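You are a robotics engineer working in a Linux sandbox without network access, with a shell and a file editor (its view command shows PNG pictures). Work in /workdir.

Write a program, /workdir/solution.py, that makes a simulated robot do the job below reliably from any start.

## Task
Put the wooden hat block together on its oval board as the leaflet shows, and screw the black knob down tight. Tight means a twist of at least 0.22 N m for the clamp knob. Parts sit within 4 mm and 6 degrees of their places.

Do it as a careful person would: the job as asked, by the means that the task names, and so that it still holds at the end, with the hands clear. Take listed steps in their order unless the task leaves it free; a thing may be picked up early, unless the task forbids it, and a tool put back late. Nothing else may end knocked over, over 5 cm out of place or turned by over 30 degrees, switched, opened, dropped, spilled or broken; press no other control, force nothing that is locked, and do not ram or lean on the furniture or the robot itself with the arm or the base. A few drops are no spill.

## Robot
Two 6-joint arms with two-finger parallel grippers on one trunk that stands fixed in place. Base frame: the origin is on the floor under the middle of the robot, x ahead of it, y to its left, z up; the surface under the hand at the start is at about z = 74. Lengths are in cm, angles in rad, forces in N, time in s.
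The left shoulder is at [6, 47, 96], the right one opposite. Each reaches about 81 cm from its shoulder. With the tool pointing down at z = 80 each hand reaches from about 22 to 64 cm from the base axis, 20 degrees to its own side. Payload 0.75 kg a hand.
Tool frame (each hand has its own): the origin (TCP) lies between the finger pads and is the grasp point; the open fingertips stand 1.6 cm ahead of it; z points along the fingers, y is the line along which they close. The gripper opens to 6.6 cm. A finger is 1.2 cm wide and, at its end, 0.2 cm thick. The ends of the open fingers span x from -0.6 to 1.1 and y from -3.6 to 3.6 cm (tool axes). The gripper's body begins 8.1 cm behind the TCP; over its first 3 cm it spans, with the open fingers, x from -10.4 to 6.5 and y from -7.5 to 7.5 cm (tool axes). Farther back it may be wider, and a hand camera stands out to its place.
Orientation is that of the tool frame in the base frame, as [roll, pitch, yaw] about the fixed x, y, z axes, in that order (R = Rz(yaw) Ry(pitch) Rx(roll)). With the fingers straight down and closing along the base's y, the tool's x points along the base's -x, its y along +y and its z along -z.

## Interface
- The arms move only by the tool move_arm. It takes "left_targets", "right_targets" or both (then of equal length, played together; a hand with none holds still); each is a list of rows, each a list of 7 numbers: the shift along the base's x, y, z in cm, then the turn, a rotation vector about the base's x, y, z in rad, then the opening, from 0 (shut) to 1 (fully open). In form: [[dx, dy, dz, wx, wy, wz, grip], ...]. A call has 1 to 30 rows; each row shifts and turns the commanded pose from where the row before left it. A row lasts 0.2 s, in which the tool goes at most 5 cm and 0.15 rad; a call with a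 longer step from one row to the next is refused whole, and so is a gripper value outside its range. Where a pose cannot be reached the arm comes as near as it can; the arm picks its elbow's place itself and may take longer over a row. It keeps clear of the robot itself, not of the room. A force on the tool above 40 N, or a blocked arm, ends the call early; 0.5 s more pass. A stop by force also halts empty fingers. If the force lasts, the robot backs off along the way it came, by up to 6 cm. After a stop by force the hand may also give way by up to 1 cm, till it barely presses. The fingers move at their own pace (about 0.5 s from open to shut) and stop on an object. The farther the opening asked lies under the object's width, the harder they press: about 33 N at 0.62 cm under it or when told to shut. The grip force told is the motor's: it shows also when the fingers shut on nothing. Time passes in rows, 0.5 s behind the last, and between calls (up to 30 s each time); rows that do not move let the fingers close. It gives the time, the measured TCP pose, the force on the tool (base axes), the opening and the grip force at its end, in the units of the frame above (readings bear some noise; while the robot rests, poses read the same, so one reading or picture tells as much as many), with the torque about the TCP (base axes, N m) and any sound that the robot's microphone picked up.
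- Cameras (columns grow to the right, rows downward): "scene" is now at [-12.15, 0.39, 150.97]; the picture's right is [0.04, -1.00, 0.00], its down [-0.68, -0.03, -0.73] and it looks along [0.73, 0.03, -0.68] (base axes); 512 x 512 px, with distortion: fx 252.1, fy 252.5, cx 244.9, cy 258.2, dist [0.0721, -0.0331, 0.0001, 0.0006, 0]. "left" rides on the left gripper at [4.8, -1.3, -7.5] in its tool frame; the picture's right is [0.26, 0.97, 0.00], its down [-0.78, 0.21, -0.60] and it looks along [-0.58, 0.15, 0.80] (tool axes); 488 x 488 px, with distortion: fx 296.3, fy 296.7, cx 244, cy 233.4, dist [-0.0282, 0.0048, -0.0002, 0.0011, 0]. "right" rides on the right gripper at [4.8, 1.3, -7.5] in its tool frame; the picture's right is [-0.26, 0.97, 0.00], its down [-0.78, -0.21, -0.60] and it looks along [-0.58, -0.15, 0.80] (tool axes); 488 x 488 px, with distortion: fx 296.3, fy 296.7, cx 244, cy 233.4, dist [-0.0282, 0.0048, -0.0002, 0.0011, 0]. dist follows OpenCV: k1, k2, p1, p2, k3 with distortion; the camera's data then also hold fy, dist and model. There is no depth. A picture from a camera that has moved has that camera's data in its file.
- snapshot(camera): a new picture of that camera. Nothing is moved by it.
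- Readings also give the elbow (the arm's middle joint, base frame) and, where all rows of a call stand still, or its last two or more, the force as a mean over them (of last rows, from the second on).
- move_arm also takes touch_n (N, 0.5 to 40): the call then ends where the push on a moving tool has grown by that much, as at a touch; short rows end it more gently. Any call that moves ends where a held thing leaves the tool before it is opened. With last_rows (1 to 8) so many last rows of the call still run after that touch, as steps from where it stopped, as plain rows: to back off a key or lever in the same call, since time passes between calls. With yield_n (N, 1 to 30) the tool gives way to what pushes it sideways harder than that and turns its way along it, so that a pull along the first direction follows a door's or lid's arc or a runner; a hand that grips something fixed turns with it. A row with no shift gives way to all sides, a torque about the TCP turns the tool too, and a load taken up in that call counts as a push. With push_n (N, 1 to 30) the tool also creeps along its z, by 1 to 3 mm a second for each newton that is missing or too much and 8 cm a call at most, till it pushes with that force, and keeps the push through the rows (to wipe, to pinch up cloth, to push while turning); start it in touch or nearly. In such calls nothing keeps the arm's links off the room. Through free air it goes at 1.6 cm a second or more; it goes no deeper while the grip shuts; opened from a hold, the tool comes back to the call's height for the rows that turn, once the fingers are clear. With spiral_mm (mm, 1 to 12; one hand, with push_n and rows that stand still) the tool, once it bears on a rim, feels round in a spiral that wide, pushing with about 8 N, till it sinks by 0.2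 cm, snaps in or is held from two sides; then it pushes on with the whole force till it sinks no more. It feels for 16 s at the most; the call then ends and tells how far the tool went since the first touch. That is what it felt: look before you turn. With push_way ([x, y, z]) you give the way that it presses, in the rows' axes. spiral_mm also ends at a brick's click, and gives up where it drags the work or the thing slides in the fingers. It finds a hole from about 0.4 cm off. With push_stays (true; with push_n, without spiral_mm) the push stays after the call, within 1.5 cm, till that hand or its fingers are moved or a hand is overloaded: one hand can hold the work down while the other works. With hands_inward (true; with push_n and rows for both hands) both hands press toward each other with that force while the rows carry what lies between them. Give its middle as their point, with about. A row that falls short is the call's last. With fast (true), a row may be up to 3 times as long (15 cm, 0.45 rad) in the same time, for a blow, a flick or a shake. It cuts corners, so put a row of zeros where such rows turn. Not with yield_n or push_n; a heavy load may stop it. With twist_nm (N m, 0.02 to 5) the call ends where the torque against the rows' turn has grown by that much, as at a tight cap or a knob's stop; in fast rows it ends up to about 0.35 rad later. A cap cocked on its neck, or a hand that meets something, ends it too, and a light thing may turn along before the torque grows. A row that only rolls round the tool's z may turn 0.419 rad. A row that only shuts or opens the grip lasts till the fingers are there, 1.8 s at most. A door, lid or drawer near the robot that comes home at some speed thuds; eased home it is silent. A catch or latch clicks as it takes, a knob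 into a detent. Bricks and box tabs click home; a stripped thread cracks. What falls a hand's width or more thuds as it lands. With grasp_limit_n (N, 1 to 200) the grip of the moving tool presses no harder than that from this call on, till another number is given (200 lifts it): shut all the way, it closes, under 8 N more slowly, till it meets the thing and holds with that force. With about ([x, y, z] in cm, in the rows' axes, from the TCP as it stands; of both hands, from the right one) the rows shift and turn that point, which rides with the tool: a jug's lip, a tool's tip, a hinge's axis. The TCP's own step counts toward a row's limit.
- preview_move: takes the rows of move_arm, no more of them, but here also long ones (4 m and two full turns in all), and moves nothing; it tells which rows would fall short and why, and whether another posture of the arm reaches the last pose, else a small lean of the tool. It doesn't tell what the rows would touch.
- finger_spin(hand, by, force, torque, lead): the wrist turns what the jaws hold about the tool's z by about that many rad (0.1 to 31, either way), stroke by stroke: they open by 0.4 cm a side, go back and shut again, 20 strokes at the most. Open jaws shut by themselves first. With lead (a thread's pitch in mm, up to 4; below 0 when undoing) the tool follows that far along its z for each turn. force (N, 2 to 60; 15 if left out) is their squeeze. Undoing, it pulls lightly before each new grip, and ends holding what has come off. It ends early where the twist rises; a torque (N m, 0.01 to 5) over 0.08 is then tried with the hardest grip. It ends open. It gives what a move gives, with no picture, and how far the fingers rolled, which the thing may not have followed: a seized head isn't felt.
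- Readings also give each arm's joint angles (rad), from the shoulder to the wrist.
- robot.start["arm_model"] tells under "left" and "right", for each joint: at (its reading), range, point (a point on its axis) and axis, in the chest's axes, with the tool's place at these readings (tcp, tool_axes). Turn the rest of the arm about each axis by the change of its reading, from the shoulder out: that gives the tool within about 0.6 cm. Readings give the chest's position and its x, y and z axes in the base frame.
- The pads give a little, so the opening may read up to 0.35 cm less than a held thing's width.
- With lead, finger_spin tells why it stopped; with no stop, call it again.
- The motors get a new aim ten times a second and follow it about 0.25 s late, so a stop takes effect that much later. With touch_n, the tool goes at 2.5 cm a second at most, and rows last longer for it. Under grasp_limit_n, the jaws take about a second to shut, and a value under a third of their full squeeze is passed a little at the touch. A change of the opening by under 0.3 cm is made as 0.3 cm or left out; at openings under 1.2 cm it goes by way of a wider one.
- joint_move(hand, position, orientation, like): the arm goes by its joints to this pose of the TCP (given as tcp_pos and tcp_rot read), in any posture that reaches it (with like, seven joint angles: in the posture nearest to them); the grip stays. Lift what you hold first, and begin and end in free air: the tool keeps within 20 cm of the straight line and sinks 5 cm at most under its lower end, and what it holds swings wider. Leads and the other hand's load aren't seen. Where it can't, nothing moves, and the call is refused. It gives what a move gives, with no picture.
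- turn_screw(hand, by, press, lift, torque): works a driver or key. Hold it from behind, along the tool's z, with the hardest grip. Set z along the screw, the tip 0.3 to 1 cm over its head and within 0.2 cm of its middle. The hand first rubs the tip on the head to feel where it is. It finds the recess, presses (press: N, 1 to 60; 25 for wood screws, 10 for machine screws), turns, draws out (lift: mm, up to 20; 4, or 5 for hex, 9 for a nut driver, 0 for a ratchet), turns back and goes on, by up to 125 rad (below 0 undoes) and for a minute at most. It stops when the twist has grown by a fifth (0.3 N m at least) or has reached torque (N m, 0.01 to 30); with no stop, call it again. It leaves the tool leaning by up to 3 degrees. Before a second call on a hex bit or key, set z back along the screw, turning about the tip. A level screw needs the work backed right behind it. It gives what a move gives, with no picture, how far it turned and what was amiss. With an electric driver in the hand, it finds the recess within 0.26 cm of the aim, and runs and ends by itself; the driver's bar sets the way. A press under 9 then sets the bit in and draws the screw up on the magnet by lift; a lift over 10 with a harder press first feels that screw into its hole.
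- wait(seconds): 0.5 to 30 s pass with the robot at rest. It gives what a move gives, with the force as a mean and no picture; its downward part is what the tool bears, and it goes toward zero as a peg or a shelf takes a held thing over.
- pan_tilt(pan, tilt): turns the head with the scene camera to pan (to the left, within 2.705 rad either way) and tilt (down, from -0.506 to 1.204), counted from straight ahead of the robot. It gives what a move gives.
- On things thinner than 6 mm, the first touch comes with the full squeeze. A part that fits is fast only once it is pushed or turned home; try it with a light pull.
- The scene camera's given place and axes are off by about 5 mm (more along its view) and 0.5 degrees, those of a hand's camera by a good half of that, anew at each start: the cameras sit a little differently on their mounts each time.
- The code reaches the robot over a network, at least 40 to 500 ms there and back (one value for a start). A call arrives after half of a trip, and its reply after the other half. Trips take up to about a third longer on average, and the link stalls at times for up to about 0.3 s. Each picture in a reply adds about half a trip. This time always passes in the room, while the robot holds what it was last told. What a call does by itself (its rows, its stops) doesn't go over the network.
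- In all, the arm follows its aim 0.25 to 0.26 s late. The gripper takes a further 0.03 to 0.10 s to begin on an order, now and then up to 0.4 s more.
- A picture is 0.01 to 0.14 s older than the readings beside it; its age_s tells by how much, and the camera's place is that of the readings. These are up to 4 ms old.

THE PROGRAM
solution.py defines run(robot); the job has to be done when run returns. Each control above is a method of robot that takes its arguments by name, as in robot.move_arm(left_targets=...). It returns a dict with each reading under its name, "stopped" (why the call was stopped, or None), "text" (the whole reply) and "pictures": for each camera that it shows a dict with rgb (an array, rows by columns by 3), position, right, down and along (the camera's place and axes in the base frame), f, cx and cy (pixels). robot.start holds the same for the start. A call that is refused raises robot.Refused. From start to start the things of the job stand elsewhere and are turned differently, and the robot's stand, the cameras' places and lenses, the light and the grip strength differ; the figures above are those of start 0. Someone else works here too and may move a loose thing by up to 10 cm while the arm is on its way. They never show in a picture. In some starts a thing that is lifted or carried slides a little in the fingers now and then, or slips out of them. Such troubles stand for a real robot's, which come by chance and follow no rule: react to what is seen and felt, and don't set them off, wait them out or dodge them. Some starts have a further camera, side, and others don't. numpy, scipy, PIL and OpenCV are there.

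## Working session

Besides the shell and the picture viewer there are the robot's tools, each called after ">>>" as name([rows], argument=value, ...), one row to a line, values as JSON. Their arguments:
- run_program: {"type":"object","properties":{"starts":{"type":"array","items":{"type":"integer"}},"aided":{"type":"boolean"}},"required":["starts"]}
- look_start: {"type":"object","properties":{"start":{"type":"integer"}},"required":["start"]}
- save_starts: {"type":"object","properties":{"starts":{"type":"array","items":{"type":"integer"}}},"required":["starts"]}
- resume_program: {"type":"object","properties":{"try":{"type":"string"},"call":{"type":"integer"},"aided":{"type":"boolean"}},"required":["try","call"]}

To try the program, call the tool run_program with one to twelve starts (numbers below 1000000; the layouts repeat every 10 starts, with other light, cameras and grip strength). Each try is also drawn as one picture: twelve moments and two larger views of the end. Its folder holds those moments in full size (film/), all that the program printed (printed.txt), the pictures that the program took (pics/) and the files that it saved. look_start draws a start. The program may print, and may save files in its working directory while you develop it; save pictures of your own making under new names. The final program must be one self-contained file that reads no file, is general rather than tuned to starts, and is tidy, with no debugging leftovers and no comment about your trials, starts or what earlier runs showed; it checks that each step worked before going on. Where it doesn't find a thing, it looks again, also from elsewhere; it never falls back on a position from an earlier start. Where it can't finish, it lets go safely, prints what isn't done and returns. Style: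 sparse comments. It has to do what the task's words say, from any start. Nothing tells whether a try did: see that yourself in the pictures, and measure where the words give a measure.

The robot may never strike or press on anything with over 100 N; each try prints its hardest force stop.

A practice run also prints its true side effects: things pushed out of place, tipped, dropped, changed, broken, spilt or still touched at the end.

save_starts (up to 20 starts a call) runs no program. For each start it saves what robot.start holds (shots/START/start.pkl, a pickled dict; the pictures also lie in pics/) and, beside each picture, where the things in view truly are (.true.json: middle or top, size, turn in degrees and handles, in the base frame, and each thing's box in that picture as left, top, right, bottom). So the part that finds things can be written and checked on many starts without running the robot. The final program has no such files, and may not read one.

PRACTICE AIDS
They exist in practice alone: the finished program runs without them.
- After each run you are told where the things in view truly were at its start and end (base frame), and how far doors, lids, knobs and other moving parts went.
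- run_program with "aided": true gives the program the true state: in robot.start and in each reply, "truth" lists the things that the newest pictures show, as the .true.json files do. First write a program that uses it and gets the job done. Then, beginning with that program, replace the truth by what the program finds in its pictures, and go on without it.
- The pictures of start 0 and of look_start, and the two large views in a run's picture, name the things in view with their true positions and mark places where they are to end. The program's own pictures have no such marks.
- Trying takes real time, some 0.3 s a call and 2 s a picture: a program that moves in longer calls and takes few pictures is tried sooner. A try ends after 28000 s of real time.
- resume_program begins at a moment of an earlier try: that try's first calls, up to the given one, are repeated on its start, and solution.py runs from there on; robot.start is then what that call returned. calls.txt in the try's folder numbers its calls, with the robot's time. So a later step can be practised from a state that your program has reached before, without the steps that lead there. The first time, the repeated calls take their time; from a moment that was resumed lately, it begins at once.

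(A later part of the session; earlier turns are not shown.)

```bash
cd /workdir/dev; cat src/4_job.py | head -520
```

```text
# ---------------------------------------------------------------- finding things

FIXED = [1e-3] * 3 + [1e-4] * 3
MOUNT = [0.3, 0.3, 0.4] + [0.005] * 3
FREE = np.array([0.2, 0.2, 0.2, 0.03, 0.03, 0.03])
SETTLING = np.array([0.2, 0.2, 0.15, 0.01, 0.01, 0.025])
SEATED = np.array([0.15, 0.15, 0.02, 0.001, 0.001, 0.015])
FLAT = np.array([1, 1, 0, 0, 0, 1])
KNOB = "knob 1"
# Kept clear while the arms are not yet calibrated.
ROOM_OF_ROD = Shape().convex(level(circle(12), 0), level(circle(12), ROD_TOP))

# Ways to lie once fallen over: the axis of the fall and its angle in quarter turns.
FALLS = dict(side=((0, -1), (0, 1)), end=((1, -1), (1, 1), (0, 1), (0, -1)), centre=((0, 1), (1, 1)),
             knob=((0, 0.41), (0, 2)))


def attitudes(kind):
    """Every way that a part may stand or lie on a level top, in steps of its turn."""
    span, steps = TURNS[kind]
    fallen = [about(2, np.arange(24) * np.pi / 12) @ about(axis, quarters * np.pi / 2) for axis, quarters in FALLS.get(kind, ())]
    return np.vstack([about(2, np.arange(steps) * span / steps), *fallen])


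class Watcher:
    """Keeps the belief up with the readings and the pictures."""

    def __init__(self, robot):
        self.robot, self.reply = robot, robot.start
        self.belief, self.gains, self.mounts, self.edge = Belief(), {}, {}, None
        self.seated, self.dropped, self.refuted, self.last_seen, self.checked = {}, set(), [], {}, True
        self.scene, self.scene_before, self.hunted, self.calibrated = None, None, set(), set()
        self.arms = {hand: Arm(self, hand) for hand in HANDS}
        self.lenses = {hand: Shot(robot.start["pictures"][hand], hand, self.gains) for hand in HANDS}
        for hand in HANDS:
            self.belief.add_arm(hand, backward(hand, self.reading(hand)))
            self.mounts[hand] = inv(self.reading(hand)) @ self.lenses[hand].given
            tool = self.belief.pose(hand)
            self.belief.put(hand + " camera", tool @ self.mounts[hand], MOUNT, hand)
            for finger in ("finger", "thumb"):
                self.belief.put(f"{finger} {hand}", tool, [0.005] * 3 + [3e-4] * 3, hand)
        self.belief.put("head", np.eye(4), FIXED)
        self.belief.put("scene camera", np.eye(4), [0.4, 0.4, 0.7] + [0.008] * 3, "head")
        self.take(robot.start)
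        for hand in HANDS:
            self.sight_fingers(self.lenses[hand], hand)

    def reading(self, hand):
        turn = Rotation.from_euler("xyz", self.reply[hand + "_tcp_rot"])
        return frame(turn.as_matrix(), self.reply[hand + "_tcp_pos"])

    def take(self, reply):
        self.reply = reply
        for hand, arm in self.arms.items():
            self.belief.moved(hand, backward(hand, self.reading(hand)), arm.load)
            for finger, sign in (("finger", 1), ("thumb", -1)):
                self.belief.local[f"{finger} {hand}"] = frame(p=(0, sign * arm.width / 2, 0))

    def call(self, control, **arguments):
        self.take(getattr(self.robot, control)(**arguments))
        return self.reply

    def look(self, camera):
        shot = Shot(self.robot.snapshot(camera=camera)["pictures"][camera], camera, self.gains)
        if camera in HANDS:
            self.belief.moved(camera, backward(camera, shot.given @ inv(self.mounts[camera])), self.arms[camera].load)
        else:
            self.belief.local["head"] = shot.given
        return shot

    # ------------------------------------------------------------ what is known

    def lost(self):
        return [name for name in PARTS if name not in self.belief.local]

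    def loose(self):
        return [name for name in PARTS if name in self.belief.local and name not in self.seated]

    def lose(self, name):
        self.last_seen[name] = self.belief.pose(name)[:2, 3]
        self.belief.forget(name)
        self.seated.pop(name, None)
        self.hunted.discard(name)

    def free_seats(self, kind):
        taken = [k for name, k in self.seated.items() if kind_of(name) == kind]
        return [k for k in range(len(seats_of(kind))) if k not in taken]

    def seat_pose(self, kind, k):
        return self.belief.pose("board") @ seats_of(kind)[k]

    def miss(self, name, k):
        """How far a part is from a seat, in the seat's axes."""
        return gap(inv(self.seat_pose(kind_of(name), k)) @ self.belief.pose(name), np.eye(4))

    def nearest_seat(self, name):
        return min(self.free_seats(kind_of(name)), key=lambda k: norm(self.miss(name, k)))

    def in_place(self, name):
        miss = self.miss(name, self.seated[name])
        if name == KNOB:
            return norm(miss[:2]) < 0.4 and miss[2] < 1.1 and norm(miss[3:5]) < 0.1
        askew = norm(miss[3:]) > (0.06 if kind_of(name) == "bar" else 0.085)
        return norm(miss[:3]) < 0.35 and not askew and not self.cramps(name)

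    def cramps(self, name):
        """Whether a part is an end of the crown that stands too far in for the centre block to pass."""
        return kind_of(name) == "end" and "centre 1" not in self.seated and self.miss(name, self.seated[name])[0] < -0.22

    def on_table(self, xy, margin):
        return np.all(xy @ self.edge[:, :2].T + self.edge[:, 2] < -margin, -1)

    def terrain(self, *without, built=False):
        """What stands in the way now, or once the brim and the crown are built."""
        things = [(SHAPES[kind_of(name)], self.belief.pose(name)) for name in bodies(self.belief)
                  if name not in without and self.belief.carrier[name] not in HANDS]
        if len(self.calibrated) < 2 and "board" in self.belief.local:
            things.append((ROOM_OF_ROD, self.belief.pose("board")))
        return Terrain(things + [(SHAPES[kind], self.seat_pose(kind, k)) for kind in PAIRS for k in (0, 1) if built])

    # ------------------------------------------------------------ within one picture

    def observe(self, shot, names, widest=10.0):
        """Updates the belief by those of the things that show where expected. Gives them, and those amiss."""
        names, amiss = [name for name in names if name in self.belief.local], set()
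        while names:
            belief, shares = fit(self.belief, shot, names, widest)
            poor = [name for name, (share, count) in shares.items() if share < (0.55 if count > 25 else 0.4)]
            if not poor:
                self.belief = belief
                return {name for name, (_, count) in shares.items() if count > 15}, amiss
            worst = min(poor, key=lambda name: shares[name][0])
            names.remove(worst)
            if shares[worst][1] > 25:
                amiss.add(worst)
        return set(), amiss

    def trials(self, shot, name, poses, sigma, carrier=None):
        """Fits a thing from each of several poses. Gives (merit, belief) of those that hold, best first."""
        results = []
        for pose in poses:
            belief = copy.deepcopy(self.belief)
            belief.put(name, pose, sigma, carrier)
            belief, shares = fit(belief, shot, [name, *self.seated] if name == "board" else [name], 8)
            count = sum(count for _, count in shares.values())
            share = sum(share * count for share, count in shares.values()) / max(count, 1)
            if share > 0.6 and count > 15:
                colour = looks_right(belief, shot, name)
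                if colour > 0.45:
                    results.append((share + colour, belief))
        return sorted(results, key=lambda result: -result[0])

    def candidates(self, shot, name, count, at=None, radius=None):
        """Poses that a thing may have by its colour, anywhere on the table or near a point."""
        step = 1.5 if name in ("board", "leaflet", "hat") and at is None else 0.8
        spots = grid((15, -90), (100, 90), step) if at is None else disc(at, radius, step)
        spots = spots[self.on_table(spots, -8 if name == "hat" else 0)]
        return search(self.belief, shot, name, spots, count) if len(spots) else []

    def landings(self, name, shots, at, radius, count):
        """Poses that a part may have come to rest in near a point, on the table or on other things, by these pictures."""
        shape, terrain, spots = SHAPES[kind_of(name)], self.terrain(name), disc(at, radius, 0.9)
        spots, maps, likely = spots[self.on_table(spots, 0)], [], 0
        if not len(spots):
            return []
        for shot in shots:
            back = inv(self.belief.pose(shot.camera))
            fresh = 0.15 + 0.85 * changes(shot, self.scene_before) if shot is self.scene else 0.55
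            colours = colour_map(self.belief, shot, kind_of(name), name, norm(apply(back, np.r_[at[:2], TABLE])), fresh)
            P = np.array([np.c_[spots, terrain.height(spots, margin) + shape.core[2] / 2 + 0.7] for margin in (0, 3)])
            likely += sample(cv2.blur(colours[..., 0], (5, 5)), shot.pixels(apply(back, P)), 0).max(0)
            maps.append((shot, colours, back))
        spots, R = spots[np.argsort(-likely)[:250]], attitudes(kind_of(name))
        poses = terrain.bear(shape, np.tile(R, (len(spots), 1, 1)), np.repeat(spots, len(R), 0))
        scores = np.prod([0.15 + appearance(shot, colours, shape, back @ poses) for shot, colours, back in maps], 0)
        return distinct(poses, scores, count, 1.3, 0.3)

    def find_table(self, shot):
        spots = grid((10, -100), (96, 100), 1.0)
        uv = shot.pixels(apply(inv(self.belief.pose(shot.camera)), level(spots, TABLE)))
        green = np.uint8(sample(likeness(shot.image, "table"), uv[:, None], 0).reshape(201, -1) > 0.7)
        green = cv2.morphologyEx(green, cv2.MORPH_OPEN, np.ones((4, 4)))
        labels = (cv2.connectedComponents(cv2.dilate(green, np.ones((19, 7))))[1] * green).ravel()
        if green.sum() < 1500:
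            raise Trouble("the table is not in sight")
        self.edge = ConvexHull(spots[labels == np.bincount(labels[labels > 0]).argmax()]).equations

    def find_board(self, shot):
        """Finds the board roughly; one that has been moved is taken to be turned only a little."""
        poses, known = self.candidates(shot, "board", 4), "board" in self.belief.local
        if known:
            R = self.belief.pose("board")[:3, :3]
            poses = [frame(about(2, turn) @ R, pose[:3, 3]) for pose in poses[:2] for turn in np.linspace(-0.6, 0.6, 9)]
        found = self.trials(shot, "board", poses, RESTING)
        if not found:
            raise Trouble("the board is not in sight")
        self.belief, self.checked = found[0][1], not known
        self.belief.loosen("board", RESTING * (0.3, 0.3, 0, 0, 0, 2))

    def sight_board(self, shot, doubt):
        """Finds the board exactly by its rim and pins, when its turn may be off by so much."""
        believed = self.belief.pose("board")
        poses = [frame(about(2, turn) @ believed[:3, :3], pose[:3, 3])
                 for pose in self.candidates(shot, "board", 1, believed[:3, 3], 6)
                 for turn in grid([-doubt], [doubt], 0.08)[:, 0]]
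        found = self.trials(shot, "board", poses, RESTING * (1, 1, 1, 1, 1, 0.3))
        if not found or found[0][0] < 1.5 - 0.02 * len(self.seated):
            return False
        self.belief.sighted("board", shot.camera, inv(found[0][1].pose(shot.camera)) @ found[0][1].pose("board"))
        return "board" in self.observe(shot, ["board", *self.seated])[0]

    def sight_fingers(self, shot, hand):
        """Finds how a hand's camera sits, from the fingers in its picture."""
        results = []
        for d in ((0, 0, 0), *np.eye(3) * 0.4, *np.eye(3) * -0.4):
            belief = copy.deepcopy(self.belief)
            belief.put(shot.camera, belief.pose(hand) @ shifted(self.mounts[hand], d), MOUNT, hand)
            belief, shares = fit(belief, shot, [f"finger {hand}", f"thumb {hand}"], 14)
            results.append((sum(share for share, _ in shares.values()), belief))
        self.belief = max(results, key=lambda result: result[0])[1]

    def gather(self, shot):
        """Finds lost parts that stand on the table, the surest first."""
        names, offers = [name for name in self.lost() if name not in self.dropped], []
        terrain = self.terrain("leaflet", "hat")
        for kind, name in {kind_of(name): name for name in names}.items():
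            for pose in self.candidates(shot, name, 8):
                refuted = any(kind == other and norm(pose[:2, 3] - xy) < 3 for other, xy in self.refuted)
                if not refuted and terrain.sunk(apply(pose, SHAPES[kind].skin)) < 0.2:
                    offers += [(kind, merit - looks_right(belief, shot, name), belief.pose(name))
                               for merit, belief in self.trials(shot, name, [pose], RESTING)]
        while offers and names:
            scored = []
            for kind, share, pose in offers:
                for name in [name for name in names if kind_of(name) == kind][:1]:
                    self.belief.put(name, pose, RESTING)
                    scored.append((share * looks_right(self.belief, shot, name), name, pose))
                    self.belief.forget(name)
            score, name, pose = max(scored, key=lambda offer: offer[0], default=(0, None, None))
            if score < 0.42:
                break
            self.belief.put(name, pose, RESTING)
            names.remove(name)

    def inspect(self, shot, name):
        """Finds a loose part exactly in a hand's picture, where it is believed or near there."""
        pose, fallen = self.belief.pose(name), name in self.dropped
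        turns = np.arange(8) * np.pi / 4 if kind_of(name) == "end" and not fallen else [0]
        found = self.trials(shot, name, [frame(about(2, t) @ pose[:3, :3], pose[:3, 3]) for t in turns],
                            FREE * 2 if fallen else RESTING * 0.6)
        if not fallen and (not found or found[0][0] < 1.45):
            found += self.trials(shot, name, self.candidates(shot, name, 8, pose[:3, 3], 12), RESTING * 0.6)
        merit, belief = max(found, key=lambda result: result[0], default=(0, None))
        if merit < 1.3:
            self.refuted.append((kind_of(name), pose[:2, 3]))
            self.lose(name)
            raise Trouble(f"the {title(name)} is not where it was")
        self.belief = belief

    def spot(self, shot, name, at):
        """Finds a part in any attitude near a point, in a hand's picture. Gives whether it did."""
        self.observe(shot, ["board", *self.seated])
        shape, terrain = SHAPES[kind_of(name)], self.terrain(name, "leaflet", "hat")
        found = [belief for merit, belief in self.trials(shot, name, self.landings(name, [self.scene, shot], at, 16, 30), FREE * 4)
                 if merit > 1.52 and terrain.sunk(apply(belief.pose(name), 0.85 * shape.skin + 0.15 * shape.core)) < 0.3]
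        if not found:
            return False
        self.belief = found[0]
        pose, k = self.belief.pose(name), self.nearest_seat(name)
        if norm(self.miss(name, k)[:2]) < 0.6 and norm(self.miss(name, k)[3:]) < 0.15:
            self.belief.put(name, pose, SETTLING, "board")
            self.seated[name], self.checked = k, False
            self.dropped.discard(name)
        elif pose[2, 2] > 0.997 and pose[2, 3] < TABLE + 0.8:
            upright = frame(about(2, np.arctan2(pose[1, 0], pose[0, 0])), np.r_[pose[:2, 3], TABLE])
            self.belief.put(name, upright, RESTING * 0.6)
            self.dropped.discard(name)
        return True

    def refit(self, shot, arm):
        """Looks for the load all over the fingers if it does not show well where it was."""
        def share(belief):
            return fit(belief, shot, [name])[1].get(name, (0, 0))[0]

        name, pivot = arm.load, frame(p=PINCH)
        least = share(self.belief)
        if least < 0.9:
            tool, held = arm.pose(), self.belief.local[name]
            poses = [tool @ pivot @ frame(about(1, pitch), (x, 0, z)) @ inv(pivot) @ held
                     for pitch in (0, -0.15, 0.15, -0.35, 0.35, -0.6, 0.6)
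                     for x, z in ((0, 0), (0, 0.6), (0.7, 0), (-0.7, 0), (0, -0.6), (0, 1.2))]
            poses += [tool @ held @ frame(about(2, turn)) for turn in (-0.33, -0.17, 0.17, 0.33)]
            for _, belief in self.trials(shot, name, poses, FREE * (2, 0.5, 2, 1, 3, 1), arm.hand)[:3]:
                if share(belief) > least + 0.04:
                    self.belief, least = belief, share(belief)

    def watch(self, arm):
        """Measures how the load sits in the fingers. Gives how many more things of the board show than are amiss."""
        name, shot = arm.load, self.look(arm.hand)
        self.belief.loosen(name, FREE * 0.5)
        self.belief.loosen("board", RESTING * 0.04)
        for other in self.seated:
            self.belief.loosen(other, SEATED * (0.3 if kind_of(other) in HEAVY else 0.05))
        self.refit(shot, arm)
        seen, amiss = self.observe(shot, [name, "board", *self.seated])
        if name not in seen:
            raise Trouble(f"the {title(name)} sits oddly in the fingers")
        return len(seen - {name}) - len(amiss - {name})

    def gauge(self, shot, name, k, least=0.6):
        """Measures how a part sits at a seat, down or still hanging. Gives whether it shows there."""
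        seat = self.seat_pose(kind_of(name), k)
        aside, best = self.miss(name, k) * FLAT if name in self.belief.local else np.zeros(6), (least, None)
        for height in (0.7, 0, 1.4) if name == KNOB else (0, 0.8, 1.6, 2.4):
            belief = copy.deepcopy(self.belief)
            belief.put(name, seat @ nudge(frame(p=height * UP), aside), SETTLING, "board")
            belief, shares = fit(belief, shot, [name])
            share, count = shares.get(name, (0, 0))
            merit = share - 0.15 * (height > 0 and name != KNOB)
            if count > 20 and merit > best[0]:
                best = merit, belief
        if best[1] is None:
            return False
        self.belief = best[1]
        miss = self.miss(name, k)
        if name != KNOB and miss[2] < 0.35 and norm(miss[3:5]) < 0.05:
            self.belief.put(name, self.seat_pose(kind_of(name), k) @ nudge(np.eye(4), miss * FLAT), SEATED, "board")
            self.observe(shot, ["board", *self.seated])
        return True


# ---------------------------------------------------------------- looking round

class Scout(Watcher):
    """Moves the head and the empty hands to see things."""

    def __init__(self, robot):
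        super().__init__(robot)
        self.chance = np.random.default_rng(0)

    def clear_view(self):
        """Swings both hands aside at their height, and aims the head at the table."""
        for hand, arm in self.arms.items():
            arm.rise(max(0, 104 - arm.pose()[2, 3]), 3)
            arm.glide(PARKED[hand], 3)
            arm.restate()
        self.call("pan_tilt", pan=0.0, tilt=0.9)

    def park(self, but=None):
        for hand, arm in self.arms.items():
            if hand != but and norm(gap(arm.pose(), PARKED[hand])[:3]) > 4:
                arm.opening = OPEN
                arm.travel(PARKED[hand])
                if not arm.in_step:
                    arm.restate()

    def work_with(self, hand):
        self.park(but=hand)
        return self.arms[hand]

    def survey(self):
        """Checks the whole table with the head's camera and finds what has moved."""
        self.park()
        shot = self.scene = self.look("scene")
        if self.edge is None:
            self.find_table(shot)
        if self.scene_before is None or self.checked and not self.dropped:
            self.scene_before = shot
        for name in ("leaflet", "hat"):
            if name not in self.belief.local:
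                for pose in self.candidates(shot, name, 1):
                    self.belief.put(name, pose, RESTING)
        if "board" not in self.observe(shot, ["board", *self.seated])[0]:
            self.find_board(shot)
        for name in self.loose():
            if self.belief.carrier[name] is None and name not in self.dropped and in_view(self.belief, shot, name) > 0.5:
                found = self.trials(shot, name, [self.belief.pose(name)], RESTING * 0.5)
                if not found or looks_right(found[0][1], shot, name) < 0.55:
                    self.lose(name)
                else:
                    self.belief.put(name, found[0][1].pose(name), RESTING * 0.5)
        self.gather(shot)

    def viewpoints(self, hand, target, distances):
        """Clear tool poses from which the hand's camera sees a point beyond the fingers, with their costs."""
        ways = np.meshgrid(np.arange(24) * np.pi / 12, np.arange(-0.3, 0.75, 0.15), distances)
        azimuth, lean, distance = np.reshape(ways, (3, -1))
        R, mount = about(2, azimuth) @ about(1, -lean) @ DOWN, self.mounts[hand]
        sight = unit(mount[:3, :3] @ (0, -0.25, 1))
        T = frame(R, target - (R @ sight) * distance[:, None] - R @ mount[:3, 3])
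        cost = strain(self.belief.solve(hand, T)) + (lean - 0.2) ** 2 + 0.05 * np.abs(distance - distances[0])
        clear = np.isfinite(cost) & (headroom(self.terrain(), hand, T, OPEN, 3) < -3)
        return T[clear], cost[clear]

    def views(self, target, distances, focus=None):
        """Pictures of a point by either hand, the nearer one first, from where a part in focus shows well."""
        for hand in sorted(HANDS, key=lambda hand: norm(self.arms[hand].pose()[:3, 3] - target)):
            arm, (T, cost) = self.arms[hand], self.viewpoints(hand, target, distances)
            if len(T):
                cost += 0.3 * norm(arm.solve(T) - arm.aim) + 0.3 * self.chance.random(len(T))
                if focus in self.belief.local:
                    T, cost = (values[np.argsort(cost)[:90:3]] for values in (T, cost))
                    cost -= [8 * in_view(self.belief.posed(hand, q), self.lenses[hand], focus) for q in arm.solve(T)]
                self.work_with(hand).opening = OPEN
                arm.travel(T[cost.argmin()])
                yield self.look(hand)

    def overviews(self, focus=None):
        """Pictures in which the board has been found."""
        for shot in self.views(self.belief.pose("board")[:3, 3] + 5 * UP, [27, 22, 32], focus):
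            self.belief.loosen("board", RESTING * 0.1)
            if "board" in self.observe(shot, ["board", *self.seated])[0] or self.sight_board(shot, 0.4):
                yield shot

    def circle_board(self, arm):
        """Learns an arm's offsets from pictures of the board in unlike postures."""
        used, good = [], 0
        while good < 4 and len(used) < good + 3:
            T, cost = self.viewpoints(arm.hand, self.belief.pose("board")[:3, 3], [30, 26, 36])
            if not len(T):
                break
            q = arm.solve(T)
            novelty = np.min([norm((q - old) * (1, 1, 1, 2, 1.5, 0.6)) for old in used], 0) if used else 0
            used.append(q[np.argmin(cost - 1.5 * novelty + 0.3 * self.chance.random(len(T)))])
            arm.travel(arm.pose(used[-1]))
            shot = self.look(arm.hand)
            if good == 0:
                self.sight_fingers(shot, arm.hand)
            good += self.sight_board(shot, 1.5 if self.belief.spread("board")[5] > 0.2 else 0.24)
        if good < 3:
            raise Trouble(f"the {arm.hand} hand's camera does not see the board")

    def calibrate(self, hand):
        """Calibrates an arm, and keeps the result only if the board has stood still meanwhile."""
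        arm = self.work_with(hand)
        before = copy.deepcopy(self.belief)
        try:
            self.circle_board(arm)
            self.park()
            if fit(before.posed(hand, arm.q), self.look("scene"), ["board"], 1)[1].get("board", [0])[0] < 0.65:
                raise Trouble("the board has been moved")
        except Trouble:
            self.belief = before.posed(hand, arm.q)
            raise
        self.calibrated.add(hand)

    def hunt(self, name):
        """Looks for a lost part with the hands' cameras: where the head's camera suggests, in its seats, and all round."""
        self.hunted.add(name)
        self.dropped.add(name)
        last = self.last_seen.get(name, self.belief.pose("board")[:2, 3])
        for guess in self.landings(name, [self.scene], last, 22 if name in self.last_seen else 70, 1):
            self.belief.put(name, guess, FREE)
            try:
                for shot in self.views(apply(guess, SHAPES[kind_of(name)].core), [27, 22, 32], name):
                    if self.spot(shot, name, guess[:2, 3]):
                        return
            except Trouble:
                self.belief.forget(name)
                raise
            self.belief.forget(name)
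        for shot in self.overviews():
            for k in self.free_seats(kind_of(name))[:2]:
                if self.gauge(shot, name, k, 0.75):
                    self.seated[name], self.checked = k, False
                    return self.dropped.discard(name)
        spots = grid((33, -60), (69, 60), 20)
        spots = np.r_[[last], spots[self.on_table(spots, 0)]]
        for at in spots[np.argsort(norm(spots - last))]:
            for shot in itertools.islice(self.views(np.r_[at, TABLE + 2], [30, 25, 36]), 1):
                if self.spot(shot, name, at):
                    return
        raise Trouble(f"a {title(name)} is nowhere to be seen")


# ---------------------------------------------------------------- planning

Plan = collections.namedtuple("Plan", "cost hand grasp stop", defaults=(np.inf, None, None, None))


def shortlist(costs):
    """A few of each hand's cheapest grasps."""
    return [Plan(cost[i], hand, i) for hand, cost in zip(HANDS, costs)
            for i in np.argsort(cost)[:12:2] if np.isfinite(cost[i])]


class Planner(Scout):
    """Chooses parts, hands, grasps and stops on the way."""

    def takes(self, name, terrain):
        """The cost, for either hand, of each grasp of a part where it stands."""
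        G, widths, own, _ = GRASPS[kind_of(name)]
        poses = self.belief.pose(name) @ G
        costs = np.array([own + rate(self.belief, terrain, hand, poses, widths + 1.6, 2.5) for hand in HANDS])
        stretch = ramp(np.array([self.belief.solve(hand, poses)[:, 2] for hand in HANDS]) - CRANK, 0.7, 0.35)
        return costs + 4 * (kind_of(name) in HEAVY) * stretch ** 2

    def gives(self, kind, k, terrain):
        """The cost, for either hand, of each grasp of a part at its seat."""
        G, widths, own, square = GRASPS[kind]
        costs = np.full((2, len(G)), np.inf)
        for cost, hand in zip(costs, HANDS):
            cost[square] = own[square] + rate(self.belief, terrain, hand, self.seat_pose(kind, k) @ G[square],
                                              widths[square] + 0.7, ENTRY[kind] + 3, LET_GO[kind])
        return costs

    def by_stop(self, name, k, takes, gives, terrain, margin=2.5, held=None, attitude=np.eye(3)):
        """The best plan that puts a part on the table in one grasp, to go on to its seat in another."""
        kind, here = kind_of(name), self.belief.pose(name)[:3, 3]
        G, spots = GRASPS[kind][0], level(grid((26, -70), (70, 70), 3.0), TABLE - (SHAPES[kind].A @ attitude[2]).min())
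        stops = frame((about(2, np.arange(12) * np.pi / 6) @ attitude)[:, None], spots).reshape(-1, 4, 4)
        skin = apply(stops, SHAPES[kind].skin[::3]) * (1, 1, 0) + TABLE * UP
        clear = terrain.shortfall(skin, np.zeros(skin.shape[1]), margin) < 0.1
        stops = stops[self.on_table(skin[..., :2], 3).all(1) & clear]
        if not (takes and gives and len(stops)):
            return Plan()
        down = np.array([way.cost + rate(self.belief, terrain, way.hand, stops @ (G[way.grasp] if held is None else held),
                                         OPEN if held is None else 0, 6, 0 if held is None else 1) for way in takes])
```

```bash
cd /workdir/dev; cat src/4_job.py | tail -n +521
```

```text
        up = np.array([way.cost + rate(self.belief, terrain, way.hand, stops @ G[way.grasp], OPEN, 6) for way in gives])
        detour = norm(stops[:, :3, 3] - here) + norm(stops[:, :3, 3] - self.seat_pose(kind, k)[:3, 3])
        total = down.min(0) + up.min(0).clip(max=np.inf if held is None else 20) + 0.02 * detour + 3
        j = total.argmin()
        return takes[down[:, j].argmin()]._replace(cost=total[j], stop=stops[j])

    def plan(self, name, k, aside=False):
        """The cheapest way to bring a part to a seat, or only aside to a roomy place."""
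        terrain = self.terrain(name)
        takes, gives = self.takes(name, terrain), self.gives(kind_of(name), k, terrain)
        if aside:
            return self.by_stop(name, k, shortlist(takes), shortlist(gives), self.terrain(built=True), 4)
        side, i = np.unravel_index(np.argmin(takes + gives), takes.shape)
        plans = [Plan((takes + gives)[side, i], HANDS[side], i)]
        if plans[0].cost > takes.min() + gives.min() + 5:
            plans.append(self.by_stop(name, k, shortlist(takes), shortlist(gives), terrain))
        if name in self.dropped and all(np.isinf(plan.cost) for plan in plans):
            plans.append(self.turn_about(name, k, takes, terrain))
        return min(plans, key=lambda plan: plan.cost)

    def turn_about(self, name, k, takes, terrain):
        """A plan that lays a fallen part down again, so turned that it can be stood up from there."""
        G, _, own, square = GRASPS[kind_of(name)]
        slanting = np.nonzero(square & (own < 1.1) & (np.abs(G[:, 2, 2] + np.sqrt(0.5)) < 0.01))[0]
        R = attitudes(kind_of(name))
        return self.by_stop(name, k, shortlist(takes), [Plan(0, hand, i) for hand in HANDS for i in slanting], terrain,
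                            attitude=R[np.argmax(R[:, 2] @ self.belief.pose(name)[2, :3])])

    def can_move(self, name):
        return np.isfinite(self.plan(name, self.free_seats(kind_of(name))[0], aside=True).cost)

    def choose(self, kind):
        """The part to go on with, its seat, and whether it only has to go aside for now."""
        loose = self.loose()
        if kind in ("side", "end"):
            later = self.terrain(*loose, built=True)
            for name in loose:
                hemmed = list(SEATS).index(kind_of(name)) > list(SEATS).index(kind) and np.isinf(self.takes(name, later)).all()
                if hemmed and self.can_move(name):
                    return name, 0, True
        names = [name for name in loose if kind_of(name) == kind]
        costs = {(name, k): self.plan(name, k).cost for name in names for k in self.free_seats(kind)}

        def with_partner(pair):
            others = [min(cost, 50) for (name, k), cost in costs.items() if name != pair[0] and k != pair[1]]
            return costs[pair] + 1.001 * min(others, default=0)

        if np.isfinite(min(costs.values())):
            return *min(costs, key=with_partner), False
        for name, other in itertools.product(names, loose):
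            blocked = np.isinf(self.takes(name, self.terrain(name))).all()
            if blocked and np.isfinite(self.takes(name, self.terrain(name, other))).any() and self.can_move(other):
                return other, 0, True
        for name in self.dropped.intersection(names):
            self.lose(name)
        raise Trouble(f"no {TITLES[kind]} is within reach")


# ---------------------------------------------------------------- handling the parts

# Pieces go in a little clear of the brim; the crown's are then pressed out against it, to leave room within.
CLEAR_OF_BRIM = dict(short=(0.08, 0), side=(0, 0.5), end=(-0.2, 0))
OUTWARD = dict(side=(0, -0.95, 0, 0, 0, 0), end=(0.55, 0, 0, 0, 0, 0))
# Tries at a seat: steps along it, steps away from the side that caught, and cant.
ATTEMPTS = {None: [(0, 0, 0), (0, 0, 0), (1, 0, 0), (-1, 0, 0), (0, 1, 0), (0, -1, 0)],
            "short": [(0, 0, 0), (0.5, 1, 0), (0, 0, 0), (0.5, -1, 0), (-1, 0, 0), (1, 0, 0)],
            "end": [(0, 0, 0), (0, 0, 0), (0, 0, 1), (0, 0, -1), (0, 0, 0)]}
# Where a fingertip pushes down a part that hangs between the others.
PUSH_AT = dict(end=((-0.6, 0, 8.4),), centre=((2.7, 0, 8.4), (-2.7, 0, 8.4)))


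def over(T, height):
    """A tool pose raised within the plane of its pads."""
    return shifted(T, height * unit(UP - T[2, 1] * T[:3, 1]))


class Builder(Planner):
    """Takes parts up, puts them down and seats them."""

    def __init__(self, robot):
        super().__init__(robot)
        self.faults, self.mended, self.twist = set(), collections.Counter(), 0.0

    def stand_off(self, hand, T):
        """A clear pose behind a grasp, from which the camera sees the place between the fingers."""
        poses = np.array([shifted(T @ frame(p=(x, 0, -back)), up * UP) for x, back, up in
                          ((3, 9, 0), (2, 7, 1), (0, 8, 1), (0, 5, 3), (0, 2, 5), (0, 0, 6))])
        good = np.isfinite(strain(self.belief.solve(hand, poses), 0.5))
        good &= headroom(self.terrain(), hand, poses, OPEN, 1) < -0.7
        return poses[good.argmax() if good.any() else -1]

    def approach(self, name, k, aside):
        """Brings a hand just over its grasp, going by pictures. Gives the plan, and how far over it is."""
        (G, widths), seen_from = GRASPS[kind_of(name)][:2], None
        for _ in range(6):
            plan = self.plan(name, k, aside)
            if not np.isfinite(plan.cost):
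                raise Trouble(f"the {title(name)} is out of reach")
            arm, before = self.work_with(plan.hand), self.belief.pose(name)
            T = before @ G[plan.grasp]
            if seen_from != plan.hand:
                arm.opening = OPEN
                arm.travel(self.stand_off(plan.hand, T))
                self.inspect(self.look(plan.hand), name)
                seen_from = plan.hand if norm(gap(before, self.belief.pose(name))[:3]) < 2.5 else None
                continue
            arm.opening = min(OPEN, widths[plan.grasp] + 1.6)
            above = headroom(self.terrain(), plan.hand, T[None], widths[plan.grasp] - 2)[0].clip(1, 4) + 0.9
            arm.travel(over(T, above + 0.6))
            arm.settle(over(T, above), 0.2, 1)
            if name in self.observe(self.look(plan.hand), [name])[0]:
                return plan, above
            seen_from = None
        raise Trouble(f"the {title(name)} does not keep still")

    def pick(self, name, plan, above):
        arm, (G, width) = self.arms[plan.hand], (field[plan.grasp] for field in GRASPS[kind_of(name)][:2])
        T, opening = self.belief.pose(name) @ G, arm.opening
        if norm(gap(over(T, above), arm.pose())[:2]) > 0.2:
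            arm.settle(over(T, above), 0.2)
        arm.glide(T, 0.6)
        if norm(gap(T, arm.pose())[:3]) > 0.7:
            raise Trouble(f"the fingers met something at the {title(name)}")
        arm.grip(0)
        if abs(arm.width + 0.15 - width) > 0.6:
            arm.grip(opening)
            raise Trouble(f"the grasp of the {title(name)} failed")
        arm.load, arm.span = name, width
        self.dropped.discard(name)
        off = gap(inv(arm.pose()) @ self.belief.pose(name) @ G, np.eye(4)) * (1, 0, 1, 0, 1, 0)
        self.belief.put(name, arm.pose() @ nudge(np.eye(4), off) @ inv(G), FREE, arm.hand)
        arm.rise(2.5, 1.0)
        self.watch(arm)
        return arm

    def tool_for(self, arm, pose, above=0.0):
        return shifted(pose, above * UP) @ inv(self.belief.local[arm.load])

    def let_go(self, arm, pose, sigma, carrier=None):
        name, arm.load = arm.load, None
        self.belief.put(name, pose, sigma, carrier)
        wide = min(OPEN, arm.span + 1.5)
        arm.grip(wide if headroom(self.terrain(), arm.hand, arm.pose()[None], wide)[0] < 0.2 else arm.span + 0.8)
        arm.rise(4.5, 1.0)

    def set_down(self, arm, pose):
        arm.travel(self.tool_for(arm, pose, 2.0))
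        with contextlib.suppress(Trouble):
            self.watch(arm)
        arm.settle(self.tool_for(arm, pose, 1.0), 0.3, 2)
        arm.glide(self.tool_for(arm, pose, -0.2), 0.5)
        if pose[2, 2] < 0.99:
            self.dropped.add(arm.load)
        self.let_go(arm, pose, FREE if arm.load in self.dropped else RESTING * 0.5)

    def opening_for(self, kind, k):
        """Where a part goes in, against its seat: clear of the brim and midway between the crown's sides."""
        offset = np.r_[CLEAR_OF_BRIM.get(kind, (0, 0)), 0, 0, 0, 0].astype(float)
        if kind in ("end", "centre", "bar"):
            back = inv(self.seat_pose(kind, k))
            faces = [apply(back @ self.belief.pose(name), [(-5, 2.684, 5), (5, 2.684, 5)]) for name in ("side 1", "side 2")]
            slope, middle = np.mean([np.polyfit(face[:, 0], face[:, 1], 1) for face in faces], 0)
            offset[[1, 5]] = middle if kind == "end" else 0, slope
        return offset

    def aim_for(self, arm, k, above, aside):
        kind = kind_of(arm.load)
        return self.tool_for(arm, self.seat_pose(kind, k) @ nudge(np.eye(4), self.opening_for(kind, k) + aside), above)

    def lookouts(self, arm, goal):
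        """Clear poses, at or near this one, from which the board shows past the load."""
        def rating(T):
            return prospect(self.belief.posed(arm.hand, arm.solve(T)), self.lenses[arm.hand], ["board", *self.seated])

        if rating(goal) > 0.8:
            yield goal
        poses = shifted(goal, grid((-9, -9, 0), (9, 9, 6), 3))
        poses = poses[np.isfinite(strain(arm.solve(poses), 0.5)) & (arm.need(self.terrain(arm.load), poses) < 1)]
        yield from poses[np.argsort([0.05 * norm(gap(T, goal)) - rating(T) for T in poses])[:2]]

    def line_up(self, arm, k, above, aside):
        """Holds the load exactly over its seat, going by pictures."""
        for _ in range(3):
            arm.settle(self.aim_for(arm, k, above, aside), 0.1)
            if self.watch(arm) < 0:
                raise Trouble("the board is not where it was")
            miss = self.miss(arm.load, k) - self.opening_for(kind_of(arm.load), k) - aside
            if norm(miss[:2]) + 6 * abs(miss[5]) < 0.14 and abs(miss[2] - above) < 0.4:
                break

    def enter(self, arm, k, aside, cant):
        """Starts the load into its seat: straight, or canted with one edge first to part the crown's sides."""
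        entry = ENTRY[kind_of(arm.load)]
        ways = [(1.1, -0.45, 1), (-0.45, -0.45, 1), (-0.8, 0.35, 1), (-1.8, 0.1, 0)] if cant else [(1.1, 0, 0), (-1.2, 0, 0)]
        ways = [(entry + z, aside + cant * np.array([0, y, 0, -0.14 * roll, 0, 0])) for z, y, roll in ways]
        self.line_up(arm, k, *ways[0])
        arm.glide([self.aim_for(arm, k, *way) for way in ways[1:]], 0.35)
        self.watch(arm)
        return self.miss(arm.load, k)[2] < entry - 0.6

    def lower(self, arm, k, aside):
        """Lets the load down in stages, as far as the fingers can go along. Gives whether it went."""
        name, terrain = arm.load, self.terrain(arm.load)
        home = aside + np.array(OUTWARD.get(kind_of(name), [0] * 6))
        low, lower = (headroom(terrain, arm.hand, self.aim_for(arm, k, 0, way)[None], arm.span + gape)[0]
                      for way, gape in ((aside, 0), (home, 0.7)))
        low, top = max(low, 0.5), self.miss(name, k)[2]
        for height in np.linspace(top, low, int(np.ceil(max(top - low - 0.3, 0) / 2.5)) + 1)[1:]:
            arm.glide(self.aim_for(arm, k, height, aside), 0.7)
            if self.miss(name, k)[2] > height + 1.1:
                return False
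        if low < 1.85:
            arm.glide([self.aim_for(arm, k, above, home) for above in (low, lower if lower > 0.3 else -0.3)], 0.4)
        self.watch(arm)
        return self.miss(name, k)[2] < max(low, lower) + (0.8 if kind_of(name) in PUSH_AT else 0)

    def insert(self, arm, k):
        name, kind = arm.load, kind_of(arm.load)
        for lookout in self.lookouts(arm, self.aim_for(arm, k, ENTRY[kind] + 2.0, 0)):
            arm.travel(lookout)
            if self.watch(arm) > 0:
                break
        else:
            raise Trouble("the board is not where it was")
        if norm(self.miss(name, k)[:3] - (ENTRY[kind] + 2.0) * UP) > 1.5:
            arm.travel(self.aim_for(arm, k, ENTRY[kind] + 2.0, 0))
        away = 0
        for x, y, cant in ATTEMPTS.get(kind, ATTEMPTS[None]):
            aside = np.array([0.12 * x, 0.12 * y * (away or 1), 0, 0, 0, 0])
            if self.enter(arm, k, aside, cant) and (name == KNOB or self.lower(arm, k, aside)):
                break
            away = away or np.sign(self.miss(name, k)[3])
            arm.rise(max(1.0, ENTRY[kind] + 1.5 - self.miss(name, k)[2]), 0.8)
            self.watch(arm)
        else:
            raise Trouble(f"the {title(name)} does not go in")
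        self.seated[name] = k
        self.let_go(arm, self.seat_pose(kind, k) @ nudge(np.eye(4), self.miss(name, k) * FLAT), SEATED, "board")
        shot = self.look(arm.hand)
        self.observe(shot, ["board", *(other for other in self.seated if other != name)])
        if not (self.gauge(shot, name, k) and self.in_place(name)):
            self.audit(name)

    def reach_in(self, T, opening, above):
        """Brings an empty hand just over the handiest of these poses. Gives the arm and that pose."""
        terrain = self.terrain()
        costs = np.array([rate(self.belief, terrain, hand, shifted(T, 0.5 * UP), opening, above + 1) for hand in HANDS])
        if not np.isfinite(costs).any():
            raise Trouble("no hand gets at the work")
        side, i = np.unravel_index(costs.argmin(), costs.shape)
        arm = self.work_with(HANDS[side])
        arm.opening = opening
        arm.travel(shifted(T[i], (above + 1) * UP))
        self.observe(self.look(arm.hand), ["board", *self.seated])
        arm.settle(shifted(T[i], above * UP), 0.2)
        return arm, T[i]

    def push_down(self, name):
        """Pushes a hanging part home with the shut fingers."""
        azimuth, lean = np.reshape(np.meshgrid(np.arange(24) * np.pi / 12, np.linspace(-0.5, 0.5, 7)), (2, -1))
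        R, height = about(2, azimuth) @ DOWN @ about(1, lean), self.miss(name, self.seated[name])[2]
        tops = apply(self.belief.pose(name), PUSH_AT[kind_of(name)])
        arm, T = self.reach_in(np.vstack([frame(R, at - R @ PINCH) for at in tops]), 0, 1)
        arm.glide(shifted(T, -(height + 0.7) * UP), 0.4)
        arm.rise(height + 3)
        self.audit(name)

    def spread(self, depth):
        """Eases the crown's ends out to the brim, by opening the fingers between them on either side of the rod."""
        azimuth, lean = np.reshape(np.meshgrid((-np.pi / 2, np.pi / 2), np.linspace(-0.7, 0.7, 15)), (2, -1))
        R = about(2, azimuth) @ DOWN @ about(1, lean)
        arm, T = self.reach_in(self.belief.pose("board") @ frame(R, SEATS["bar"] - R @ (PINCH - depth * UP)), 3.6, depth + 1.5)
        arm.glide(T, 0.5)
        for opening in (*np.linspace(4.5, OPEN, 7), 4.5):
            arm.grip(opening)
        arm.rise(5)
        ends = [name for name in self.seated if kind_of(name) == "end"]
        for name in ends:
            self.belief.put(name, self.seat_pose("end", self.seated[name]), SEATED, "board")
        self.audit(*ends)

    def audit(self, *suspects):
        """Checks the parts on the board, from a second side before one counts as out of place, and mends faults."""
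        doubtful, missing = set(self.seated), None
        suspects = [*suspects, *(name for name in self.seated if not self.in_place(name))]
        for shot in self.overviews(*suspects[:1]):
            amiss = self.observe(shot, ["board", *self.seated])[1].union(suspects)
            unseen = {name for name in doubtful & amiss if not self.gauge(shot, name, self.seated[name])}
            missing = unseen if missing is None else missing & unseen
            doubtful = {name for name in doubtful if name in missing or not self.in_place(name)}
            if not doubtful:
                break
        if missing is None:
            raise Trouble("the hands' cameras do not see the board")
        self.checked, self.faults = True, doubtful
        for name in sorted(doubtful):
            self.mended[name] += 1
            miss, tries = self.miss(name, self.seated[name]), self.mended[name]
            if tries > 4 or self.twist:
                continue
            if name in missing:
                self.lose(name)
                self.dropped.add(name)
            elif kind_of(name) in PUSH_AT and miss[2] > 0.3 and tries < 3:
                return self.push_down(name)
            elif self.cramps(name) and miss[2] < 0.3:
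                return self.spread(1.1 + 0.3 * tries)
            elif np.isfinite(self.plan(name, self.seated[name]).cost):
                del self.seated[name]

    def step(self, kind):
        """Moves one part: to its seat if possible, else to a better place on the table."""
        if all(kind_of(name) != kind for name in self.loose()):
            return self.hunt(next(name for name in self.lost() if kind_of(name) == kind))
        name, k, aside = self.choose(kind)
        plan, above = self.approach(name, k, aside)
        arm = self.pick(name, plan, above)
        if plan.stop is None:
            self.insert(arm, k)
        else:
            self.set_down(arm, plan.stop)


# ---------------------------------------------------------------- the job

TURN_STEP, KNOB_GAPE = 0.135, 5.6
# Readings of the twist include the wrist's friction: what counts as resisting, as tight, and as surely tight.
FIRM, TIGHT, VERY_TIGHT = 0.18, 0.26, 0.34


class Job(Builder):
    """Builds in the leaflet's order, screws the knob down, and recovers from what goes wrong."""

    def __init__(self, robot):
        super().__init__(robot)
        self.suspects = []

    def stroke(self):
        """The hand and the longest clockwise run of grips on the knob, in the frame of its seat."""
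        seat, terrain, best = self.seat_pose("knob", 0), self.terrain(KNOB), (-np.inf, None, None)
        for hand, lean in itertools.product(HANDS, np.radians(np.arange(-30, 31, 3))):
            R = about(2, -TURN_STEP * np.arange(96)) @ DOWN @ about(1, lean)
            grips = frame(R, 0.65 * UP - R @ PINCH)
            q = self.belief.solve(hand, shifted(seat @ grips, UP))
            good = (strain(q) < 1.0) & (headroom(terrain, hand, shifted(seat @ grips, 0.4 * UP), KNOB_GAPE) < 0)
            cuts = np.nonzero(~good[1:] | ~good[:-1] | (np.abs(np.diff(q, axis=0)).max(1) > 0.3))[0] + 1
            run = max(np.split(np.arange(96), cuts), key=len)[:41]
            merit = np.log(len(run)) - 1.5 * abs(lean) - 0.5 * strain(q[run]).mean()
            if len(run) > 5 and merit > best[0]:
                best = merit, hand, grips[run]
        if best[1] is None:
            raise Trouble("no hand can turn the knob")
        return best[1:]

    def knob_height(self, hand):
        shot = self.look(hand)
        self.belief.loosen(KNOB, (0, 0, 0.08, 0, 0, 0))
        self.belief.loosen("board", RESTING * 0.1)
        if KNOB not in self.observe(shot, ["board", *self.seated])[0] or not self.in_place(KNOB):
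            raise Trouble("the knob is not on the rod")
        return max(0, self.miss(KNOB, 0)[2])

    def turn(self, arm, path, rows):
        """Turns the gripped knob along a path till it resists. Gives how many rows it went, and the twists felt."""
        twists = []
        for done in range(1, len(path), rows):
            stop = arm.play(path[done:done + rows])
            twists.append(-self.reading(arm.hand)[:3, 2] @ self.reply[arm.hand + "_moment"])
            astray = norm(gap(arm.pose(), arm.pose(arm.aim))[:2]) > 0.5
            if stop or astray or twists[-1] > VERY_TIGHT or sum(twist > FIRM for twist in twists[-3:]) > 1:
                break
        return done + rows, twists

    def tighten(self):
        """Screws the knob down stroke by stroke, till it resists in one fresh grip after another."""
        hand, grips = self.stroke()
        arm, peaks = self.work_with(hand), []

        def poses(height):
            return shifted(self.seat_pose("knob", 0) @ grips, height * UP)

        arm.opening = KNOB_GAPE
        arm.travel(poses(3.2)[0])
        for _ in range(int(70 / (len(grips) * TURN_STEP)) + 12):
            height = self.knob_height(hand)
            if height < 0.4 and (sum(peak > VERY_TIGHT for peak in peaks) >= 3 or len(peaks) >= 8):
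                self.twist, self.checked = max(peaks), False
                return
            arm.settle(poses(height + 1.7)[0], 0.25, 2)
            arm.glide(poses(height)[0], 0.7)
            arm.grip(0)
            if abs(arm.width - 3.5) > 0.4:
                arm.grip(KNOB_GAPE)
                raise Trouble("the grasp of the knob failed")
            done, twists = self.turn(arm, arm.solve(poses(height - 0.1)), 3)
            peaks = peaks + [max(twists)] if max(twists[:3]) > FIRM else []
            arm.grip(KNOB_GAPE)
            arm.rise(2.5)
            arm.play(arm.solve(poses(height + 2.5)[done - 1::-1]))
        raise Trouble("the knob does not come tight")

    def put_aside(self, arm):
        """Stands the load on a free part of the table."""
        name, kind, terrain = arm.load, kind_of(arm.load), self.terrain(arm.load)
        k, held = self.free_seats(kind)[0], inv(self.belief.local[name])
        gives = shortlist(self.gives(kind, k, terrain)) or shortlist([GRASPS[kind][2]] * 2)
        plan = self.by_stop(name, k, [Plan(0, arm.hand)], gives, terrain, held=held)
        if not np.isfinite(plan.cost):
            raise Trouble(f"there is no room to put the {title(name)} down")
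        self.set_down(arm, plan.stop)

    def recover(self):
        """Lifts the hands out of the work and empties them."""
        for arm in self.arms.values():
            name = arm.load
            if name and not arm.holds:
                arm.load = None
                k = self.nearest_seat(name)
                if norm(self.miss(name, k)[:2]) < 1.5:
                    self.belief.put(name, self.seat_pose(kind_of(name), k), SEATED, "board")
                    self.seated[name], self.suspects = k, [name]
                else:
                    self.lose(name)
                    self.dropped.add(name)
            if "board" in self.belief.local:
                need = arm.need(self.terrain(arm.load), arm.pose()[None])[0]
                if need > 0:
                    arm.rise(min(need, 15), 1.0)
            if arm.load:
                self.put_aside(arm)

    def advance(self):
        """Does the next thing that is needed. Gives whether all is done."""
        if "board" not in self.belief.local:
            self.clear_view()
        self.survey()
        kind = next((kind_of(name) for name in PARTS if name not in self.seated), None)
        unsought = [name for name in self.lost() if name not in self.hunted]
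        if len(self.calibrated) < 2:
            for hand in sorted(set(HANDS) - self.calibrated):
                self.calibrate(hand)
            self.checked = True
        elif unsought:
            self.hunt(unsought[0])
        elif not self.checked:
            self.audit(*self.suspects)
            self.suspects = []
        elif kind:
            self.step(kind)
            self.checked &= kind != "bar"
        elif not self.twist:
            self.tighten()
        else:
            return True

    def give_up(self):
        """Lets a load down onto what is under it, and draws the hands back."""
        for arm in self.arms.values():
            with contextlib.suppress(Trouble, self.robot.Refused):
                if arm.load:
                    skin = apply(self.belief.pose(arm.load), SHAPES[kind_of(arm.load)].skin)
                    drop = self.terrain(arm.load).shortfall(skin, np.zeros(len(skin))).clip(max=0)
                    arm.glide(shifted(arm.pose(), drop * UP), 0.5)
                    self.let_go(arm, self.belief.pose(arm.load), FREE)
        with contextlib.suppress(Trouble, self.robot.Refused):
            self.park()

    def work(self):
        idle, most, shaken = 0, 0, False
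        while idle < 20:
            try:
                if shaken:
                    self.recover()
                shaken = False
                if self.advance():
                    break
            except (Trouble, self.robot.Refused) as trouble:
                print(f"Taking it up afresh: {trouble}.")
                shaken, self.checked = True, False
            idle, most = 0 if len(self.seated) > most else idle + 1, max(most, len(self.seated))
        else:
            self.give_up()
        self.report()

    def report(self):
        open_points = [f"a {title(name)} is not in its place" for name in PARTS
                       if name not in self.seated or name in self.faults]
        if self.twist < TIGHT:
            open_points.append("the knob is not known to be tight")
        print("Not done: " + "; ".join(open_points) + "." if open_points
              else f"The hat block is together, and the knob resisted {self.twist:.2f} N m.")


def run(robot):
    Job(robot).work()
```

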